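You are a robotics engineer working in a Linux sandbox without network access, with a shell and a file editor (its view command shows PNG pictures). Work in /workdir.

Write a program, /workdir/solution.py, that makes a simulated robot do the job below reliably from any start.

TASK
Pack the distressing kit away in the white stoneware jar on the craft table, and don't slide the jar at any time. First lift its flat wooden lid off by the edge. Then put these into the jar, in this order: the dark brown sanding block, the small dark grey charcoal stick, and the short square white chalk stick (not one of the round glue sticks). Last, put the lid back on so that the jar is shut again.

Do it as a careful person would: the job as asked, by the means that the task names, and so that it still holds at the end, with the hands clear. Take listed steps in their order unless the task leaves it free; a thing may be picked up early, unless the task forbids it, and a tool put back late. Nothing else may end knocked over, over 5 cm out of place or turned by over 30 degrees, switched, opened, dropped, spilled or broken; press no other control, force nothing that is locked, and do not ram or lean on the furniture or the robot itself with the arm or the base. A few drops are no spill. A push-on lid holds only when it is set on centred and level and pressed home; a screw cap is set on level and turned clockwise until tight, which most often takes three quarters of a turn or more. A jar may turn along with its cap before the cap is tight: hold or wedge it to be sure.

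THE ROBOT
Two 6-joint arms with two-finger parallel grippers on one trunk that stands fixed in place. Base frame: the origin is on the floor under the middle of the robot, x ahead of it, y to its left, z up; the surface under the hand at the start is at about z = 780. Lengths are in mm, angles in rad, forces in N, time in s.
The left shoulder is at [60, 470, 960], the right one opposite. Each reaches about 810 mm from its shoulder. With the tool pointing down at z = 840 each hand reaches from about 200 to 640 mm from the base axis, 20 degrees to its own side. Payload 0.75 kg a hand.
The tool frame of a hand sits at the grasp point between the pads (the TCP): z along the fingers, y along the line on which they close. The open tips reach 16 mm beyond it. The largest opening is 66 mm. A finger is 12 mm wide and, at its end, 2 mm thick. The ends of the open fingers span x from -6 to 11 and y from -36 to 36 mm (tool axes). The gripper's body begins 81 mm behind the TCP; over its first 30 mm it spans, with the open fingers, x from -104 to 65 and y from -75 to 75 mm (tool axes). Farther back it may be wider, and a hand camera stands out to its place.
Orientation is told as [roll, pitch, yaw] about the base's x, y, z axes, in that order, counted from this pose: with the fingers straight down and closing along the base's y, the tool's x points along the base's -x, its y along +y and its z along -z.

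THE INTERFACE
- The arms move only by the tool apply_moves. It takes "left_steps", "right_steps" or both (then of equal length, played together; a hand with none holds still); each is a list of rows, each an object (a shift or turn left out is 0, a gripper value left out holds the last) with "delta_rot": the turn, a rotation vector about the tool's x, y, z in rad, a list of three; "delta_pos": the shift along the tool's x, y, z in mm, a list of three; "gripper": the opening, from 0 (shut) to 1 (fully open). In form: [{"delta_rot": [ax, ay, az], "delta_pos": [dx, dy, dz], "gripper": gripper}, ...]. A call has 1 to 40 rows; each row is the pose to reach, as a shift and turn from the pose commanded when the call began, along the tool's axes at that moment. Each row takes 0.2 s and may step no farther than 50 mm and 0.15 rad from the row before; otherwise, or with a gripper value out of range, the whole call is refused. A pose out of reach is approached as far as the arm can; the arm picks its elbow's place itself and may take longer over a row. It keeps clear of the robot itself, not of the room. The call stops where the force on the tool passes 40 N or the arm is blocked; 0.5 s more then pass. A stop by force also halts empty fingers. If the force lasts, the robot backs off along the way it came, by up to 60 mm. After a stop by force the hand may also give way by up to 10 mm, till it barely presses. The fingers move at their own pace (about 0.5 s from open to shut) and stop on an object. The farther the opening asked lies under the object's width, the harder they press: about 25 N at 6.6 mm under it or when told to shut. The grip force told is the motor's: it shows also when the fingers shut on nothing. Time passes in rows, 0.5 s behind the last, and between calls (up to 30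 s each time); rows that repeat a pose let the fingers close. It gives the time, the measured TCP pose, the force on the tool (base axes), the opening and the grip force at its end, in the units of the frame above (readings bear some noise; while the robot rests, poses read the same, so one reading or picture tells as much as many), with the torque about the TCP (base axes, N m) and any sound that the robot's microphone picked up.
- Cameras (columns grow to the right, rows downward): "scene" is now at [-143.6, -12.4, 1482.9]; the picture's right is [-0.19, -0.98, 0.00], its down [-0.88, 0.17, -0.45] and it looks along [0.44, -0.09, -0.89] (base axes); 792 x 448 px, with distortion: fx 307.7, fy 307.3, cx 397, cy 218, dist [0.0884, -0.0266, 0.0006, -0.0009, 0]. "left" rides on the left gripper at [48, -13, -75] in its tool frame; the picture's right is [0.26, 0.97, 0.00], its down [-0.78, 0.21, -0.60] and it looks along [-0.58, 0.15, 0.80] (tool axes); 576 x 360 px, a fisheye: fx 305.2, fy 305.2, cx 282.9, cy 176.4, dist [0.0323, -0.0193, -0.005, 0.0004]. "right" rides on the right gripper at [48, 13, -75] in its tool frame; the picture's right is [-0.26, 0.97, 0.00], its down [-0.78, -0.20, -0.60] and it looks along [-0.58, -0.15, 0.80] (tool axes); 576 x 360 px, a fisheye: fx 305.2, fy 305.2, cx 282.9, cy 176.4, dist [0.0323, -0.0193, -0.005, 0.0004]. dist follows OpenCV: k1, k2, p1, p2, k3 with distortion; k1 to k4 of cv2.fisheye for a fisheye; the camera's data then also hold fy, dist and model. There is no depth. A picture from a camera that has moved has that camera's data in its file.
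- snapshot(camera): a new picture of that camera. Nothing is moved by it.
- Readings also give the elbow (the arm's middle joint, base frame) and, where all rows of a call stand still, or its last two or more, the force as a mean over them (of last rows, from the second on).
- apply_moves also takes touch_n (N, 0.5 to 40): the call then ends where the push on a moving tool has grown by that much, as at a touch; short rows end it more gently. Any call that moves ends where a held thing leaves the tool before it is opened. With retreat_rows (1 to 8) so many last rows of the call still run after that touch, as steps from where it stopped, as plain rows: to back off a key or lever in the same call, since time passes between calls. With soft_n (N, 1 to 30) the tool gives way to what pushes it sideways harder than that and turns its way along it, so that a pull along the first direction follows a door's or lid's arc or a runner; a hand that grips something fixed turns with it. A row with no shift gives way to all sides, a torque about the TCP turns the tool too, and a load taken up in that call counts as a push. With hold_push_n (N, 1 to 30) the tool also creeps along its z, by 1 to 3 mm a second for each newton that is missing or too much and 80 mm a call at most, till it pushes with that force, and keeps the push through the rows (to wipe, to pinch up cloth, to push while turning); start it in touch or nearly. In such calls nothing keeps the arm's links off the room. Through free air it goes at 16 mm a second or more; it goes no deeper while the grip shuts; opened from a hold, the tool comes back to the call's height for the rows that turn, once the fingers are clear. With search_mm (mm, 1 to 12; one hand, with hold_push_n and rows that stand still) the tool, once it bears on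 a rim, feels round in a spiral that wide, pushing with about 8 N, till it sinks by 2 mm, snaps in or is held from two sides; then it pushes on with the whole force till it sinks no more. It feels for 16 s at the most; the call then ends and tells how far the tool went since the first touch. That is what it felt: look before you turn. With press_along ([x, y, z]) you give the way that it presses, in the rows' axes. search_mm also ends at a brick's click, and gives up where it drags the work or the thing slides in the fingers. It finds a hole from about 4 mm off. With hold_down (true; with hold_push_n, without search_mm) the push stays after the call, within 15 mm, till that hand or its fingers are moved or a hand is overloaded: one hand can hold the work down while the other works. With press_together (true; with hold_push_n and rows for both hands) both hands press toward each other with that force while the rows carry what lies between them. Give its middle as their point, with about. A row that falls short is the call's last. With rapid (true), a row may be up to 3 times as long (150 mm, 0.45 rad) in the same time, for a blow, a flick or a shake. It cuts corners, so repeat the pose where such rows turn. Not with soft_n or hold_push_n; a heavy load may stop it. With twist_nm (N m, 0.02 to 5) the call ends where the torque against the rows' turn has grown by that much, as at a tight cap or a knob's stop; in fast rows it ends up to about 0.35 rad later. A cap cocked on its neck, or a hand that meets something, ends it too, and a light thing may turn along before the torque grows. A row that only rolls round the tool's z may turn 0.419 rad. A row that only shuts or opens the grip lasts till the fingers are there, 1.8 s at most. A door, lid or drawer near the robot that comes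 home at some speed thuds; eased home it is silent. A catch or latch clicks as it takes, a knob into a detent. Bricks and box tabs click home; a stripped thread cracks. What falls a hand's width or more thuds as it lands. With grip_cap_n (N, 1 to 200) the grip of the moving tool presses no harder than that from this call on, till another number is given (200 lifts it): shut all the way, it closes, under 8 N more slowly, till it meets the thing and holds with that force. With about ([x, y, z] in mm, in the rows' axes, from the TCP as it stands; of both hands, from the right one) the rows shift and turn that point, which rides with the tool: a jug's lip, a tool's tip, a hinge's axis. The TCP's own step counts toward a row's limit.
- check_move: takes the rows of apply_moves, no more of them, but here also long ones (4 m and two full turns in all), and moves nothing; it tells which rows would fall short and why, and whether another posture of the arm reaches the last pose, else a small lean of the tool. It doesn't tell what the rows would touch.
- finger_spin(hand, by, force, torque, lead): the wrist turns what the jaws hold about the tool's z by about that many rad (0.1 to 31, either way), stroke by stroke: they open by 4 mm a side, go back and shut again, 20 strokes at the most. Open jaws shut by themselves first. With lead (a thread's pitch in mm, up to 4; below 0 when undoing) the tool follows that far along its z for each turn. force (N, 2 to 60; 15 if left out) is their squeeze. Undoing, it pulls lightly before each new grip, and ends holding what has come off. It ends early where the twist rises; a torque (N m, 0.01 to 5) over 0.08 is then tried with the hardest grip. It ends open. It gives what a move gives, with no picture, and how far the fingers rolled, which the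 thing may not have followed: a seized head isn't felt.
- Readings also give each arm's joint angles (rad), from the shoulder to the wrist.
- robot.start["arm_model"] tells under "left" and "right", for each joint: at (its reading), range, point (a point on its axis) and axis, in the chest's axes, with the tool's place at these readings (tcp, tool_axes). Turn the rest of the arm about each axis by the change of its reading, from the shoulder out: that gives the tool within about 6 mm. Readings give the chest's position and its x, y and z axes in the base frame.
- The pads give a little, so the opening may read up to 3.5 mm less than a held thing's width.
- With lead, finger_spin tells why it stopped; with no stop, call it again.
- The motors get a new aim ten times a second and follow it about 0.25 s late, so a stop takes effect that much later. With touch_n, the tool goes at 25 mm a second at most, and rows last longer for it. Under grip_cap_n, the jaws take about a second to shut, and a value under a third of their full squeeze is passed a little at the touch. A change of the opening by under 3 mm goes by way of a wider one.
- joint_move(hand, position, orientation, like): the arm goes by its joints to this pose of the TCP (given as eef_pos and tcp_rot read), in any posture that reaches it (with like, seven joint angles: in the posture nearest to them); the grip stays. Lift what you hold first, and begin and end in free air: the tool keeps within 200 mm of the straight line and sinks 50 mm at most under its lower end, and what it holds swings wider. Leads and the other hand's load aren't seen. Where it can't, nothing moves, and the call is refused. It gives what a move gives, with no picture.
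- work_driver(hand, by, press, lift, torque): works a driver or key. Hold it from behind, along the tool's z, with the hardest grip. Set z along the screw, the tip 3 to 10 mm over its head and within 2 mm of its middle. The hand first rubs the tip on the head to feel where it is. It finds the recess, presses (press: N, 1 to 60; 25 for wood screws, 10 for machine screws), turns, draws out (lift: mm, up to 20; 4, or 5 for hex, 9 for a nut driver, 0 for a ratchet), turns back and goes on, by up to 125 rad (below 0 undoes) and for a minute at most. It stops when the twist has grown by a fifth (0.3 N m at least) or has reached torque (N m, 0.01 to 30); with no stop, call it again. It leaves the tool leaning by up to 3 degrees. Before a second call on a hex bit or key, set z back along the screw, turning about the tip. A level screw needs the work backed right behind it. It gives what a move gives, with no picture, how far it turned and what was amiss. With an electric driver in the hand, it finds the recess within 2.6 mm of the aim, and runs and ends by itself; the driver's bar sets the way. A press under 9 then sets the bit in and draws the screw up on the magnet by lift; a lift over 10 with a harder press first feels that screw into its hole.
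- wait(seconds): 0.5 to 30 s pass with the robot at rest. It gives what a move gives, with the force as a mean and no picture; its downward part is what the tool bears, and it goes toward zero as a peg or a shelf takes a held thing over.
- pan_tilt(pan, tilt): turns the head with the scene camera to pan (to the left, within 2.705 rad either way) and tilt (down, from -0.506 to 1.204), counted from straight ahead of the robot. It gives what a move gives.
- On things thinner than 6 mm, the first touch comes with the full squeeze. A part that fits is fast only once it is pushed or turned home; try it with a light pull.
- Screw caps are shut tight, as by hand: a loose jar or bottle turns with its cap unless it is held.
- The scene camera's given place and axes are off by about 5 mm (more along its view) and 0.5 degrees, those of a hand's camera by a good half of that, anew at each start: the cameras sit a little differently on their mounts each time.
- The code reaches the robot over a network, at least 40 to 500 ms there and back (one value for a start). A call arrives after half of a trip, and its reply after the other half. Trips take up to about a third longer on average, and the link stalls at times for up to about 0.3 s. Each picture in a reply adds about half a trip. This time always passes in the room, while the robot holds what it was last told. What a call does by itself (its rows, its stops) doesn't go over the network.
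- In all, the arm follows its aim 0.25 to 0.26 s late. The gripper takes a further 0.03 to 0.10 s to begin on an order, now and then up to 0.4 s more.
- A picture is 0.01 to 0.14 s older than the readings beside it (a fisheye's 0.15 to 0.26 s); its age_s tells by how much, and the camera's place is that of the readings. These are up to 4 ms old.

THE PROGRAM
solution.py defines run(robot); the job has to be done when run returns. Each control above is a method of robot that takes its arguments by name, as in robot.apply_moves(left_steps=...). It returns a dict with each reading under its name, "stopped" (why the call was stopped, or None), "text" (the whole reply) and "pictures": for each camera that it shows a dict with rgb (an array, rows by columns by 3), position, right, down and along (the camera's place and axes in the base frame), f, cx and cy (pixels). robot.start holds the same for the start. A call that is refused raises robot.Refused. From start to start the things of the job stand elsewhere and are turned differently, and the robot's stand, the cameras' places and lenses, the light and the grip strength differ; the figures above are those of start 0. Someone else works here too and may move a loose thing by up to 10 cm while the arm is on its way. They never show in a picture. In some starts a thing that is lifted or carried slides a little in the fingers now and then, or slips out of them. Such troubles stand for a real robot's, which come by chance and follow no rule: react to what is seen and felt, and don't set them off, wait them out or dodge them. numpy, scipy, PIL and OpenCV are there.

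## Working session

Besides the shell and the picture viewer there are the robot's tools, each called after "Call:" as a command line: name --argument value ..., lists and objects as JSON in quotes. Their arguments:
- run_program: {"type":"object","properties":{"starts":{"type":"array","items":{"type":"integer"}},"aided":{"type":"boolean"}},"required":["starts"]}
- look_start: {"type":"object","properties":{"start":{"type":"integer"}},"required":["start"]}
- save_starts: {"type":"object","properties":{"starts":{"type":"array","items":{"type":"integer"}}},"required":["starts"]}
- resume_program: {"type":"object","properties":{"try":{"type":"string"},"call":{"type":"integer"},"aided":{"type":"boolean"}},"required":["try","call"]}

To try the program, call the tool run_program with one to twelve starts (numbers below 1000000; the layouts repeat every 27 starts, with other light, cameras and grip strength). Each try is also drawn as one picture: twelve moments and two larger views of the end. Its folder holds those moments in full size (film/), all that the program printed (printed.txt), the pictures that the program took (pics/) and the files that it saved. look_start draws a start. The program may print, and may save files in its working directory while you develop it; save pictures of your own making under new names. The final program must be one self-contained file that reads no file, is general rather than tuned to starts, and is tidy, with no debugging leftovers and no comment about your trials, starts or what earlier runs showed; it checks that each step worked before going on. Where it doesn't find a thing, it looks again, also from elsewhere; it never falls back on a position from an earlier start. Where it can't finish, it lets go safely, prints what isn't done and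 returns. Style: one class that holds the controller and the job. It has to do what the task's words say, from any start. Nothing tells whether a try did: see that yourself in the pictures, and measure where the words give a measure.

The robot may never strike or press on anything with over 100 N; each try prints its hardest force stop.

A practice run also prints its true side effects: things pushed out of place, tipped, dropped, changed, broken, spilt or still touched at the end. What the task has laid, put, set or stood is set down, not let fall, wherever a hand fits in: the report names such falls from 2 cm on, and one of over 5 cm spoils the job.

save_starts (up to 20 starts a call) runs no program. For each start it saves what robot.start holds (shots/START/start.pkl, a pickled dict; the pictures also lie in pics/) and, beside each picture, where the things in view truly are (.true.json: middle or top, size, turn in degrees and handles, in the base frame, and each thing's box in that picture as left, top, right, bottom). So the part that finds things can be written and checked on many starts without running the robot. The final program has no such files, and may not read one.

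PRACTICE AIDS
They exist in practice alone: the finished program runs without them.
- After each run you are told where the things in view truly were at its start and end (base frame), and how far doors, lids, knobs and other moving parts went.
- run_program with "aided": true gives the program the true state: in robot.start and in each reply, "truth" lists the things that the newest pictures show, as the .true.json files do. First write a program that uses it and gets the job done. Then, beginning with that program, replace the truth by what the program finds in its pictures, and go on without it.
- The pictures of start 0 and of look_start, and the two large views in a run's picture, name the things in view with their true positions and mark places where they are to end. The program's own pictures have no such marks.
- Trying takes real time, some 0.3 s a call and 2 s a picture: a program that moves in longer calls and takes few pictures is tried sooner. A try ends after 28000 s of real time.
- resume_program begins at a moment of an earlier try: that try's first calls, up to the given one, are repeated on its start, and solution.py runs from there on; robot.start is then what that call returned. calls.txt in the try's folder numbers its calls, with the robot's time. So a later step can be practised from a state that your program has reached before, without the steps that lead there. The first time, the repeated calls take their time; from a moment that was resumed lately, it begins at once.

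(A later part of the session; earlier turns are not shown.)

View /workdir/dev/v.png

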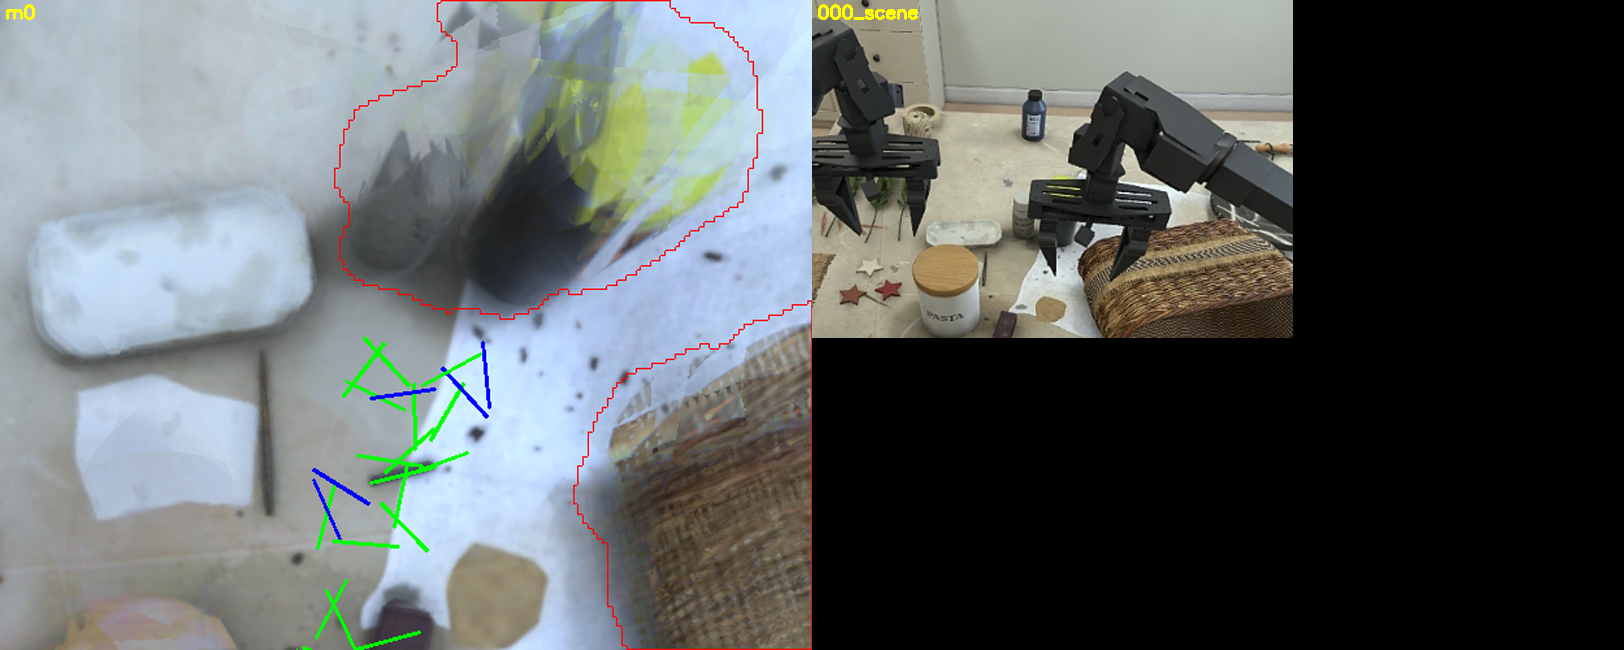

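```bash
cd /workdir && ls dev runs && wc -l dev/part*.py dev/tail.py && cat dev/part1.py
```

```text
dev:
V_108.pkl
V_109.pkl
V_110.pkl
V_111.pkl
V_112.pkl
V_113.pkl
V_114.pkl
V_115.pkl
V_116.pkl
__pycache__
ba.py
ba2.py
ba3.py
build.sh
cal.py
cal_005_start0.pkl
cal_005_start4.pkl
ctl.py
fing.py
geo.py
grid.py
k1.py
k2.py
k3.py
lib.py
m0.png
m1.png
m2.png
m_005_start0.pkl
m_005_start4.pkl
main.py
mont.py
o1.txt
o2.txt
old
p1.py
p10.py
p11.py
p12.py
p13.py
p14.py
p2.py
p3.py
p4.py
p5.py
p6.py
p7.py
p8.py
p9.py
p_005_start0.pkl
p_005_start4.pkl
part1.py
part2.py
part3.py
part4.py
plot.py
prep.py
q_00.png
q_01.png
q_02.png
q_03.png
q_04.png
q_05.png
q_06.png
q_07.png
q_08.png
q_09.png
q_10.png
q_11.png
q_12.png
q_13.png
q_14.png
q_15.png
q_16.png
q_17.png
q_18.png
q_19.png
q_20.png
q_21.png
q_22.png
q_23.png
q_24.png
q_25.png
q_26.png
r1.py
r2.py
r3.py
see.py
shape.py
st.py
summ.py
sv.py
sv_108.pkl
sv_109.pkl
sv_110.pkl
sv_111.pkl
sv_112.pkl
sv_113.pkl
sv_114.pkl
sv_115.pkl
sv_116.pkl
t1.py
t2.py
t3.py
t4.py
t5.py
t6.py
t7.py
t8.py
tail.py
v.png
v0.png
w_108.pkl
w_109.pkl
w_110.pkl
w_111.pkl
w_112.pkl
w_113.pkl
w_114.pkl
w_115.pkl
w_116.pkl
x1.py
x2.py

runs:
003_start0
004_start0
004_start9
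005_start0
005_start4
006_start0
007_start0
008_start0
009_start0
010_start0
011_start0
012_start0
013_start108
013_start109
013_start110
013_start111
013_start112
013_start113
013_start114
013_start115
013_start116
014_start0
015_start0
016_start0
017_start0
018_start0
019_start0
020_start0
021_start0
022_start0
023_start0
024_start0
025_start0
026_start0
  322 dev/part1.py
  241 dev/part2.py
  475 dev/part3.py
  255 dev/part4.py
   70 dev/tail.py
 1363 total
import itertools
import math
import re
from types import SimpleNamespace as Record

import cv2
import numpy as np
from scipy import ndimage
from scipy.spatial import cKDTree
from scipy.spatial.distance import cdist
from scipy.spatial.transform import Rotation

# Lengths are in mm, angles in rad, places in the base frame. A pose is (position, rotation matrix).
HANDS = ('left', 'right')
UP = np.array([0.0, 0.0, 1.0])
TABLE = 780.0
AREA = ((130.0, 800.0), (-480.0, 480.0))
CELL = 3.0
TALLEST = 935.0
DECK, DECK_FRONT = 833.0, 180.0  # the flat top of the trunk, between the shoulders

# ---------------------------------------------------------------- the arms
MIRROR = {'left': -1.0, 'right': 1.0}
SHOULDER = {'left': np.array([60.0, 470.0, 960.0]), 'right': np.array([60.0, -470.0, 960.0])}
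UPPER_ARM = np.array([60.0, 0.0, 300.0])
FOREARM = 300.0
WRIST_TO_TCP = 199.7
WORK_RANGE = np.array([[-2.9, -1.6, 0.45, -2.8, 0.25, -2.9], [2.9, 1.12, 2.8, 2.8, 1.85, 2.9]])
POINTING_DOWN = np.diag([-1.0, 1.0, -1.0])
JOINTS = np.arange(6)
STIFFNESS = np.array([150, 140, 220, 40, 85, 18]) * 1000
LINK_TO_TOOL = np.array([[0.0, 0.0, 1.0], [0.0, 1.0, 0.0], [-1.0, 0.0, 0.0]])


def rot_x(a):
    c, s = math.cos(a), math.sin(a)
    return np.array([[1, 0, 0], [0, c, -s], [0, s, c]])


def rot_y(a):
    c, s = math.cos(a), math.sin(a)
    return np.array([[c, 0, s], [0, 1, 0], [-s, 0, c]])


def rot_z(a):
    c, s = math.cos(a), math.sin(a)
    return np.array([[c, -s, 0], [s, c, 0], [0, 0, 1]])


def turn(vector):
    return cv2.Rodrigues(np.array(vector, float))[0]


def turn_vector(matrix):
    return Rotation.from_matrix(matrix).as_rotvec()


def length(v):
    return np.linalg.norm(v, axis=-1)


def unit(v):
    return v / np.maximum(length(v), 1e-9)[..., None]


def skew(v):
    return np.cross(np.eye(3), v[..., None, :])


def carried(pose, points):
    return pose[0] + points @ pose[1].T


def compose(outer, inner):
    return carried(outer, inner[0]), outer[1] @ inner[1]


def relative(outer, pose):
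    return (pose[0] - outer[0]) @ outer[1], outer[1].T @ pose[1]


def raised(pose, height):
    return pose[0] + height * UP, pose[1]


def between(a, b, share):
    return a[0] + (b[0] - a[0]) * share, a[1] @ turn(turn_vector(a[1].T @ b[1]) * share)


def gap(a, b):
    """The distance and the angle between two poses."""
    return length(a[0] - b[0]), math.acos(np.clip((np.sum(a[1] * b[1]) - 1) / 2, -1, 1))


def chain(hand, q):
    """The TCP's pose, and a point on and the axis of each joint."""
    sign, shoulder = MIRROR[hand], SHOULDER[hand]
    waist = rot_z(sign * q[0])
    elbow = shoulder + waist @ rot_y(q[1]) @ UPPER_ARM
    forearm = waist @ rot_y(q[1] + q[2] - math.pi / 2) @ rot_x(sign * q[3])
    wrist = elbow + FOREARM * forearm[:, 0]
    tool = forearm @ rot_y(q[4]) @ rot_x(sign * q[5]) @ LINK_TO_TOOL
    points = np.array([shoulder, shoulder, elbow, wrist, wrist, wrist])
    axes = np.array([sign * UP, waist[:, 1], waist[:, 1], sign * forearm[:, 0], forearm[:, 1], sign * tool[:, 2]])
    return wrist + WRIST_TO_TCP * tool[:, 2], tool, points, axes


def forward(hand, q):
    return chain(hand, q)[:2]


def jacobian(hand, q, point=None):
    tcp, _, points, axes = chain(hand, q)
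    return np.hstack([np.cross(axes, (tcp if point is None else point) - points), axes]).T


def inverse(hand, pose, like=None):
    """The joint angles of a pose (elbow up, wrist nearest to like), or None if it is too far away."""
    sign, (position, tool) = MIRROR[hand], pose
    x, y, z = position - WRIST_TO_TCP * tool[:, 2] - SHOULDER[hand]
    upper, crank = math.hypot(UPPER_ARM[0], UPPER_ARM[2]), math.atan2(UPPER_ARM[0], UPPER_ARM[2])
    cosine = (x * x + y * y + z * z - upper ** 2 - FOREARM ** 2) / (2 * upper * FOREARM)
    if abs(cosine) > 1:
        return None
    bend, heading = math.acos(cosine), math.atan2(y, x)
    rise = math.atan2(z, math.hypot(x, y)) + math.atan2(FOREARM * math.sin(bend), upper + FOREARM * cosine)
    w = (rot_z(heading) @ rot_y(bend - rise)).T @ tool @ LINK_TO_TOOL.T
    pitch = math.acos(min(1.0, max(-1.0, w[0, 0])))
    options = [np.array([sign * heading, math.pi / 2 - crank - rise, bend + crank,
                         sign * math.atan2(flip * w[1, 0], -flip * w[2, 0]), flip * pitch,
                         sign * math.atan2(flip * w[0, 1], flip * w[0, 2])]) for flip in (1, -1)]
    return options[0] if like is None else min(options, key=lambda q: abs(q[3] - like[3]))


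def tool_rotation(heading, tilt=0.0, spin=0.0, side=0.0):
    """Fingers down, their tips leaning by tilt towards heading and by side across it, then spun."""
    return rot_z(heading) @ rot_y(-tilt) @ rot_x(side) @ POINTING_DOWN @ rot_z(spin)


def bearing(hand, point):
    return math.atan2(point[1] - SHOULDER[hand][1], point[0] - SHOULDER[hand][0])


def lags(hand, q):
    """How far each joint rests beyond its command after it has fallen (row 0) or risen (row 1)."""
    _, tool, points, _ = chain(hand, q)
    weight = 7.6 * (points[2] - points[0]) + 11 * (points[3] - points[0]) + 630 * tool[:, 2]
    load = weight @ rot_z(MIRROR[hand] * q[0])[:, 0] / 1000
    return np.array([[3, 17 + 4 * load, 11, 3, 7, 4.5], [-3, 1.3 * load - 3, -4, -3, -2, -5]]) / 1000


def arc(hand, start, end):
    """Short steps along a straight line in joint space."""
    path = np.linspace(start, end, 9)
    poses = [forward(hand, q) for q in path]
    steps = np.r_[np.max(list(map(gap, poses, poses[1:])), 0) / [32, 0.125], abs(path[1] - path[0]) / 0.15]
    return list(np.linspace(start, end, 2 + int(8 * steps.max()))[1:])


def posture(hand, row):
    """The joint angles for a row of the left hand (x, y, z and tilt, spin, side in degrees), or its mirror."""
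    side = -MIRROR[hand]
    position = np.array(row[:3]) * [1.0, side, 1.0]
    return inverse(hand, (position, tool_rotation(bearing(hand, position), *np.radians(row[3:]) * [1, side, side])))


PARK = (280, 400, 1100, 0, 0, 0)
SURVEY = ((300, 150, 1030, 10, -30, 0), (480, 170, 1030, 20, -90, -30), (520, -30, 1050, 50, -150, 0),
          (380, 80, 1070, 30, -150, -30), (250, 320, 1040, 50, -150, 0), (330, 40, 1030, 20, 15, -15),
          (450, 190, 1060, 0, 60, 30), (480, 90, 1090, 20, 150, 30), (290, 30, 1050, 10, 150, 30))


# ---------------------------------------------------------------- the cameras
def camera_mount(hand):
    """The pose of a hand's camera in its tool frame."""
    side = MIRROR[hand]
    axes = np.array([[-0.256 * side, 0.967, 0], [-0.776, -0.206 * side, -0.596], [-0.576, -0.153 * side, 0.803]])
    return np.array([48.3, 12.6 * side, -74.4]), Rotation.from_matrix(axes.T).as_matrix()


def project(view, points):
    """The pixels at which a view shows base-frame points."""
    x, y, z = np.moveaxis((points - view.position) @ view.axes, -1, 0)
    k = view.dist
    if view.fisheye:
        radius = np.maximum(np.hypot(x, y), 1e-9)
        angle = np.minimum(np.arctan2(radius, z), 1.4)
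        a2 = angle * angle
        scale = angle * (1 + a2 * (k[0] + a2 * (k[1] + a2 * (k[2] + a2 * k[3])))) / radius
        u, v = x * scale, y * scale
    else:
        z = np.maximum(z, 0.55 * np.hypot(x, y) + 1e-9)
        a, b = x / z, y / z
        r2 = a * a + b * b
        scale = 1 + r2 * (k[0] + r2 * (k[1] + r2 * k[4]))
        u = a * scale + 2 * k[2] * a * b + k[3] * (r2 + 2 * a * a)
        v = b * scale + k[2] * (r2 + 2 * b * b) + 2 * k[3] * a * b
    return np.stack([u, v], -1) * view.focal + view.centre


def sample(image, pixels, mode=cv2.INTER_LINEAR):
    return cv2.remap(image, pixels.astype(np.float32), None, mode)


def plane_grid(area, step, z):
    x, y = np.meshgrid(*(np.arange(low, high, step) for low, high in area), indexing='ij')
    return np.dstack([x, y, np.full(x.shape, z)])


def table_marks(view):
    """Small marks on the table: their places, their rays in the camera's axes and their descriptors."""
    grid = plane_grid(AREA, 1.0, TABLE)
    pixels = project(view, grid)
    usable = sample(view.clear, pixels, cv2.INTER_NEAREST)
    usable[length(grid - view.position) > 1.9 * (view.position[2] - TABLE)] = 0
    usable = cv2.erode(usable, np.ones((11, 11), np.uint8))
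    left, top, width, height = cv2.boundingRect(usable)
    window = np.s_[top:top + height, left:left + width]
    grey = sample(cv2.cvtColor(view.rgb, cv2.COLOR_RGB2GRAY), pixels[window], cv2.INTER_CUBIC)
    sift = cv2.SIFT_create(contrastThreshold=0.008, edgeThreshold=8)
    found = {k.pt: k for k in sift.detect(grey, usable[window]) if k.size < 14}
    marks = sorted(found.values(), key=lambda k: -k.response)[:900]
    if len(marks) < 12:
        return None
    for mark in marks:
        mark.angle = 0
    marks, words = sift.compute(grey, marks)
    places = grid[top, left] + [(k.pt[1] - 0.25, k.pt[0] - 0.25, 0) for k in marks]
    return Record(places=places[:, :2], rays=unit(places - view.position) @ view.axes,
                  words=np.sqrt(words / words.sum(1, keepdims=True)))


def shared_rays(a, b):
    """The rays of marks that two views share."""
    if a is None or b is None:
        return None
    unlike = 2 - 2 * a.words @ b.words.T
    unlike[cdist(a.places, b.places) > 110] = 4
    own, best = np.arange(len(unlike)), unlike.argmin(1)
    first, mutual = unlike[own, best], unlike.argmin(0)[best] == own
    unlike[own, best] = 4
    good = mutual & (first < 0.7 * unlike.min(1)) & (first < 0.3)
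    own, best = own[good], best[good]
    if len(own) < 12:
        return None
    warp, agree = cv2.findHomography(a.places[own], b.places[best], cv2.RANSAC, 1.5)
    if warp is None or agree.sum() < 12:
        return None
    keep = np.flatnonzero(agree)
    keep = keep[::1 + len(keep) // 60]
    return a.rays[own[keep]], b.rays[best[keep]]


def mark_equations(views, source, target, source_rays, target_rays, spread):
    """Normal equations, over a shift and a turn of each view, that make shared marks meet on the table."""
    positions, axes = np.array([v.position for v in views]), np.array([v.axes for v in views])
    ray = np.einsum('nij,nj->ni', axes[source], source_rays)
    seen = np.einsum('nij,nj->ni', axes[target], target_rays)
    reach = (TABLE - positions[source, 2]) / ray[:, 2]
    offset = positions[source] + ray * reach[:, None] - positions[target]
    expected = unit(offset)
    across = (np.eye(3) - expected[:, :, None] * expected[:, None]) / length(offset)[:, None, None]
    slide = across @ (np.eye(3) - ray[:, :, None] * UP / ray[:, 2, None, None])
    rows = np.concatenate([slide, -slide @ skew(ray) * reach[:, None, None], -across, skew(seen)], axis=2)
    miss = length(expected - seen)
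    weight = 1 / (1 + (miss / spread) ** 2) / spread
    rows, size = rows * weight[:, None, None], 6 * len(views)
    columns = np.hstack([6 * source[:, None] + np.arange(6), 6 * target[:, None] + np.arange(6)])
    matrix = np.bincount((columns[:, :, None] * size + columns[:, None]).ravel(),
                         (rows.transpose(0, 2, 1) @ rows).ravel(), size * size).reshape(size, size)
    pull = np.bincount(columns.ravel(), np.einsum('nki,nk->ni', rows, (expected - seen) * weight[:, None]).ravel(), size)
    return matrix, pull, miss


# ---------------------------------------------------------------- the robot's body
def hull_of(*sections, step=9.0):
    """Points on a body given by rectangles (z, x from, x to, y from, y to) along its z."""
    points = []
    for a, b in zip(sections, sections[1:]):
        for z, x0, x1, y0, y1 in np.linspace(a, b, 2 + int(abs(a[0] - b[0]) / step)):
            xs, ys = np.linspace(x0, x1, 2 + int((x1 - x0) / step)), np.linspace(y0, y1, 2 + int((y1 - y0) / step))
            points += [(x, y, z) for x in xs for y in ys if x in (x0, x1) or y in (y0, y1) or z == sections[0][0]]
    return np.unique(points, axis=0)


TIP = np.array([-1.5, 0.0, 15.4])
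PINCH = np.array([3.5, 0.0, 12.0])
OPEN = 66.0
FINGER_END = ((15.4, -1.5, 8.4, 0.0, 1.9), (-20.0, -14.1, 15.2, 3.4, 18.2))
FINGER = (hull_of(*FINGER_END, (-35, -21, 18.5, 4, 23), step=6.0),
          hull_of((-35, -21, 18.5, 4, 23), (-42, -24, 26, 4.5, 25), (-53, -28, 29, 5.5, 27), (-70, -22, 22, 6, 27)))
HAND = (hull_of((-68, -22, 22, -76, 76), (-103, -30, 30, -76, 76)),
        hull_of((-72, 44, 62, -26, 26), (-98, 30, 66, -30, 30)),
        hull_of((-90, -104, -70, -23, 23), (-112, -116, -30, -23, 23), (-148, -116, -30, -23, 23), step=12.0),
        hull_of((-100, -40, 30, -22, 22), (-140, -40, 30, -30, 30), (-225, -28, 28, -34, 34), step=15.0))
LINK = hull_of((-25, -30, 30, -36, 36), (325, -30, 30, -36, 36), step=24.0)


def finger_parts(width, parts=FINGER):
    return [(part + [0, width / 2, 0]) * [1, side, 1] for side in (-1, 1) for part in parts]


def body(hand, q, width):
    """The convex parts of an arm in the base frame: fingers, hand, forearm and upper arm."""
    tcp, tool, points, axes = chain(hand, q)
    parts = [tcp + part @ tool.T for part in finger_parts(width) + list(HAND)]
    for start, end, across in ((points[2], points[3], axes[4]), (points[1], points[2], axes[1])):
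        along = unit(end - start)
        parts.append(start + LINK @ np.array([np.cross(across, along), across, along]))
    return parts


def cover(view, parts, grow=0):
    """The pixels of a view that convex parts cover."""
    mask = np.zeros(view.rgb.shape[:2], np.uint8)
    for part in parts:
        part = part[unit(part - view.position) @ view.axes[:, 2] > 0.2]
        if len(part) > 2:
            cv2.fillConvexPoly(mask, cv2.convexHull(np.round(project(view, part)).astype(np.int32)), 1)
    return cv2.dilate(mask, cv2.getStructuringElement(cv2.MORPH_ELLIPSE, (2 * grow + 1,) * 2))
```

```bash
cd /workdir && cat dev/part2.py
```

```text
# ---------------------------------------------------------------- the things and how they look
def ring_points(*rings, count=48):
    """Points on level rings given as (radius, z)."""
    a = np.linspace(0, 2 * math.pi, count, endpoint=False)
    return np.vstack([np.column_stack([r * np.cos(a), r * np.sin(a), np.full(count, z)]) for r, z in rings])


def darkness(colour):
    """A tone is high on its thing and low around it. Colours count the table's own as (1, 1, 1)."""
    return -np.log(np.clip(colour.mean(-1), 0.1, 1.1) + 0.1)


def woodiness(colour):
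    return (colour[..., 0] - colour[..., 2]) / (colour.mean(-1) + 0.15)


def greyness(colour):
    return darkness(colour) - 0.7 * np.maximum(woodiness(colour), -0.15)


def whiteness(colour):
    return 0.4 * colour.mean(-1) - 2 * woodiness(colour)


def bar(name, size, tone, contrast):
    long, wide, high = np.array(size) / 2
    return Record(name=name, size=np.array(size, float), tone=tone, contrast=contrast, rest=TABLE + high,
                  parts=[hull_of((-high, -long, long, -wide, wide), (high, -long, long, -wide, wide))],
                  spread=(10, 10, 1.5, 0, 0.04, 0.3))


# Each thing of the kit is listed in the ways in which it can lie.
KIT = ([bar('sanding block', size, darkness, 0.9) for size in ((75, 32, 24), (75, 24, 32), (32, 24, 75))],
       [bar('charcoal stick', (41, 6, 6), greyness, 0.8)],
       [bar('chalk stick', (72, 11, 11), whiteness, 0.35)])
JAR_RADIUS, MOUTH_RADIUS, JAR_FLOOR, RIM = 55.5, 50.0, 784.0, 902.0
LID_RADIUS, LID_HALF_HEIGHT, PLUG_DEPTH = 57.5, 13.5, 10.0
SEAT = RIM - PLUG_DEPTH + LID_HALF_HEIGHT + 0.5
LID_REST = np.array([105.0, 0.0, DECK + LID_HALF_HEIGHT])  # where both hands reach the lid with ease
LID_ON_JAR, LID_ON_DECK, LID_ON_TABLE = LID = [
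    Record(name='lid', tone=woodiness, contrast=0.45, rest=rest, face=(0, 54, 10), spread=(10, 10, 6, 0.1, 0.1, 0),
           parts=[ring_points((LID_RADIUS, -3.5), (LID_RADIUS, 12), (56, LID_HALF_HEIGHT))])
    for rest in (SEAT, LID_REST[2], TABLE + LID_HALF_HEIGHT)]
JAR = Record(name='jar', tone=whiteness, contrast=0.35, rest=RIM, face=(MOUTH_RADIUS, JAR_RADIUS, 0),
             parts=[ring_points((JAR_RADIUS, -2), (JAR_RADIUS, TABLE + 3 - RIM)), ring_points((JAR_RADIUS, -2))],
             spread=(10, 10, 0, 0, 0, 0))


def placed(thing, pose):
    return Record(**{**vars(thing), 'pose': pose})


def jar_under(lid):
    return placed(JAR, (np.r_[lid.pose[0][:2], RIM], np.eye(3)))


def is_flat(lid):
    return abs(lid.pose[0][2] - lid.rest) < 3.5 and length(lid.pose[1][:2, 2]) < 0.06


def distance_from(thing, points):
    """How far points are from a thing that has a pose. The jar counts as open."""
    local = (points - thing.pose[0]) @ thing.pose[1]
    if hasattr(thing, 'size'):
        return length(np.maximum(abs(local) - thing.size / 2, 0))
    radius = np.hypot(local[..., 0], local[..., 1])
    if thing.name == 'jar':
        excess = np.maximum(MOUTH_RADIUS - radius, radius - JAR_RADIUS), local[..., 2]
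    else:
        excess = radius - LID_RADIUS, abs(local[..., 2]) - LID_HALF_HEIGHT
    return np.hypot(*np.maximum(excess, 0))


# ---------------------------------------------------------------- finding things on the table
def disc(radius):
    return cv2.getStructuringElement(cv2.MORPH_ELLIPSE, (2 * radius + 1,) * 2)


def layers(views, grid, image):
    """An image of each view laid on a level grid, nan where the view does not show the cell."""
    stack = []
    for view in views:
        pixels = project(view, grid)
        layer = sample(image(view), pixels)
        steep = length(grid - view.position) < 2.6 * (view.position[2] - grid[..., 2])
        layer[~steep | (sample(view.clear, pixels, cv2.INTER_NEAREST) == 0)] = np.nan
        stack.append(layer)
    return np.array(stack)


def middle(stack):
    """The median over the layers that show a cell."""
    ordered, count = np.sort(stack, axis=0), np.isfinite(stack).sum(0)[None]
    return sum(np.take_along_axis(ordered, index, 0)[0] for index in ((count - 1) // 2, count // 2)) / 2


def table_map(views, things):
    """Each cell's distance from tall things. The table is flat where the views agree on it."""
    grid = plane_grid(AREA, CELL, TABLE)
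    stack = layers(views, grid, lambda view: cv2.GaussianBlur(view.colour, (0, 0), 1.2))
    for layer, ratio in zip(stack, stack / np.maximum(middle(stack), 0.05)):
        layer /= np.median(np.vstack([ratio[np.isfinite(ratio[..., 0])], np.ones(3)]), axis=0)
    colour = np.nan_to_num(middle(stack))
    agree = (abs((stack - colour).mean(-1)) < 0.13) & (np.ptp(stack - colour, axis=-1) < 0.08)
    bare = (abs(woodiness(colour)) < 0.14) & (colour.mean(-1) > 0.7)
    needed = np.maximum(np.where(bare, 1, 3), 0.5 * np.isfinite(stack[..., 0]).sum(0))
    flat = (agree.sum(0) >= needed) & (colour.mean(-1) > 0.5)
    jar = things['jar'].pose[0]
    before = (flat & bare)[grid[:, 0, 0] < jar[0] - 70][:, abs(grid[0, :, 1] - jar[1]) < 200]
    front = 1 + np.flatnonzero(np.r_[True, before.mean(1) < 0.5])[-1]
    known = length(grid[..., :2] - jar[:2]) < JAR_RADIUS + 20
    for thing in things.values():
        known |= distance_from(thing, grid) < 12
    tall = np.uint8(~flat & ~known)
    tall[:front + 5] = 0
    for operation, radius in ((cv2.MORPH_CLOSE, 1), (cv2.MORPH_OPEN, 3), (cv2.MORPH_CLOSE, 8), (cv2.MORPH_DILATE, 4)):
        tall = cv2.morphologyEx(tall, operation, disc(radius))
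    tall[max(front - 15, 0):front + 10] |= tall[front + 10]
    return ndimage.distance_transform_edt(tall == 0) * CELL


def bar_scores(thing, tone, step):
    """How much a bar that lies down the columns stands out from its sides and ends, at each cell."""
    long, wide, high = thing.size / step
    seen, slack = np.isfinite(tone).astype(np.float32), 1 + 2.5 / step + 0.2 * high

    def means(size, *offsets):
        window = tuple(2 * int(side / 2) + 1 for side in size[::-1])
        total, share = cv2.blur(np.nan_to_num(tone), window), cv2.blur(seen, window)
        mean = np.where(share > 0.3, total / np.maximum(share, 0.3), np.nan)
        return [np.roll(mean, np.round(offset).astype(int), (0, 1)) for offset in offsets]

    inside = means((0.3 * long, 0.7 * wide), (-0.3 * long, 0), (0, 0), (0.3 * long, 0))
    sides = means((0.5 * long, 3), *itertools.product((-long / 4, long / 4), (wide / 2 + slack, -wide / 2 - slack)))
    ends = means((3, 0.7 * wide), *itertools.product((long / 2 + slack, -long / 2 - slack), (-2, 0, 2)))
    return np.nan_to_num(np.min(inside, 0) - np.fmax.reduce(sides + ends), nan=-1.0)


def guesses(thing, views, step=1.5):
    """Poses at which a thing may lie, each with a score, the likeliest first."""
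    is_bar = hasattr(thing, 'size')
    area = ((-30.0, DECK_FRONT + 60), (-300.0, 300.0)) if thing is LID_ON_DECK else AREA
    grid = plane_grid(area, step, thing.rest + (thing.size[2] / 4 if is_bar else thing.face[2]))
    tone = middle(layers(views, grid, lambda view: thing.tone(view.colour)))
    if is_bar:
        shape, span = np.array(tone.shape[::-1]), int(length(tone.shape))
        scores, yaws = [], np.arange(0, math.pi, math.pi / 30)
        for yaw in yaws:
            warp = cv2.getRotationMatrix2D(shape / 2, -math.degrees(yaw), 1)
            warp[:, 2] += (span - shape) / 2
            turned = bar_scores(thing, cv2.warpAffine(tone, warp, (span, span), borderValue=np.nan), step)
            scores.append(cv2.warpAffine(turned, warp, shape, flags=cv2.WARP_INVERSE_MAP | cv2.INTER_LINEAR))
    else:
        radius = np.hypot(*(np.indices((101, 101)) - 50)) * step
        seen, tone = np.float32(np.isfinite(tone)), np.clip(np.nan_to_num(tone), 0, 2 * thing.contrast)
        rings = [np.float32((radius >= low) & (radius <= high)) for low, high in (thing.face[:2], (62, 74))]
        inside, around = (cv2.filter2D(tone, -1, ring) / np.maximum(cv2.filter2D(seen, -1, ring), 0.4 * ring.sum())
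                          for ring in rings)
        scores, yaws = [inside - around], [0.0]
    best, which = np.max(scores, 0) / thing.contrast, np.argmax(scores, 0)
    peaks = sorted(map(tuple, np.argwhere((best == ndimage.maximum_filter(best, 21)) & (best > 0.15))),
                   key=lambda cell: -best[cell])
    return [((np.r_[grid[cell][:2], thing.rest], rot_z(yaws[which[cell]])), best[cell]) for cell in peaks]


# ---------------------------------------------------------------- fitting outlines
def outline(view, points, spacing=3.0):
    """Points along the outline of a convex body, their pixels and the outward directions there."""
    rays = points - view.position
    middle = unit(unit(rays).mean(0))
    across = unit(np.cross(view.axes[:, 1], middle))
    flat = rays @ np.array([across, np.cross(middle, across)]).T / np.maximum(rays @ middle, 1)[:, None]
    ring = points[cv2.convexHull(1000 * flat.astype(np.float32), returnPoints=False).ravel()]
    ring = np.vstack([ring, ring[:1]])
    run = np.r_[0, np.cumsum(length(np.diff(project(view, ring), axis=0)) + 1e-6)]
    at = np.arange(spacing / 2, run[-1], spacing)
    edge = np.searchsorted(run, at) - 1
    step = ring[edge + 1] - ring[edge]
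    places = ring[edge] + step * ((at - run[edge]) / np.diff(run)[edge])[:, None]
    pixels = project(view, places)
    tangent = unit(project(view, places + 0.1 * unit(step)) - pixels)
    return places, pixels, tangent[:, ::-1] * [1, -1]


def find_edges(tone, clear, pixels, normals, reach):
    """How far out along each normal the tone falls most steeply, and by how much a pixel."""
    span = np.arange(-reach - 2.5, reach + 2.51, 0.5)
    lines = pixels[:, None] + span[:, None] * normals[:, None]
    profile = ndimage.gaussian_filter1d(sample(tone, lines), 1.2, axis=1)
    fall = (profile[:, :-2] - profile[:, 2:]) * sample(clear, lines[:, 1:-1], cv2.INTER_NEAREST)
    span = span[1:-1]
    peak = 4 + (fall * np.exp(-0.5 * (span / reach) ** 2))[:, 4:-4].argmax(1)
    near = peak[:, None] + np.arange(-3, 4)
    window = np.take_along_axis(fall, near, 1)
    mass = np.maximum(window - 0.4 * window[:, 3:4], 0) + 1e-9
    is_peak = (window[:, 3] >= window[:, 2]) & (window[:, 3] >= window[:, 4]) & np.all(window != 0, axis=1)
    return (mass * span[near]).sum(1) / mass.sum(1), np.maximum(window[:, 3], 0) * is_peak


def edge_rows(view, places, normals, pivot):
    """How far outline points move along their normals for a shift and a turn of the body."""
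    pixels = project(view, places)
    shift = np.stack([((project(view, places + 0.1 * e) - pixels) * normals).sum(1) * 10 for e in np.eye(3)], 1)
    return np.hstack([shift, np.cross(places - pivot, shift)])


def fit(thing, pose, views, spread=None, reaches=(8, 5, 3, 2, 2)):
    """Moves a thing's outline onto the edges in the views, by about spread along and round its own axes.

    Gives the pose and its support: the share of the outline that lies on edges, on its worst side.
    """
    freedom = np.kron(np.eye(2), pose[1]) * (spread or thing.spread)
    tones = [thing.tone(view.colour) for view in views]
    start, amounts = pose, np.zeros(6)
    for reach in reaches:
        matrix, pull, found, seen = np.eye(6), -amounts, np.zeros(5), np.zeros(5)
        for (view, tone), part in itertools.product(zip(views, tones), thing.parts):
            points = carried(pose, part)
            if np.min(unit(points - view.position) @ view.axes[:, 2]) < 0.2:
                continue
            places, pixels, normals = outline(view, points)
            flanks = pixels + np.array([-3, 3])[:, None, None] * normals
            sight = sample(view.clear, flanks, cv2.INTER_NEAREST).all(0)
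            if sight.sum() < 5:
                continue
            scale = view.focal[0] / length(pose[0] - view.position)
            offset, fall = find_edges(tone, view.clear, pixels[sight], normals[sight], round(1.5 + reach * scale))
            strength = np.minimum(fall / (0.15 * thing.contrast), 1) ** 2
            weight = strength / (1 + (offset / (0.5 + 0.4 * reach * scale)) ** 2) / (1 + scale) ** 2
            rows = edge_rows(view, places[sight], normals[sight], pose[0])
            facing = unit(rows[:, :3] @ pose[1][:, :2])
            sides = np.column_stack([facing > 0.7, facing < -0.7, np.ones(len(rows))])
            found, seen = found + (strength * (abs(offset) < 1 + 1.2 * scale)) @ sides, seen + sides.sum(0)
            rows = rows @ freedom
            matrix, pull = matrix + rows.T @ (rows * weight[:, None]), pull + rows.T @ (offset * weight)
        amounts = amounts + np.linalg.solve(matrix, pull)
        change = freedom @ amounts
        pose = start[0] + change[:3], turn(change[3:]) @ start[1]
    return pose, np.min(found[seen >= 3] / seen[seen >= 3]) if seen[4] > 20 else 0.0
```

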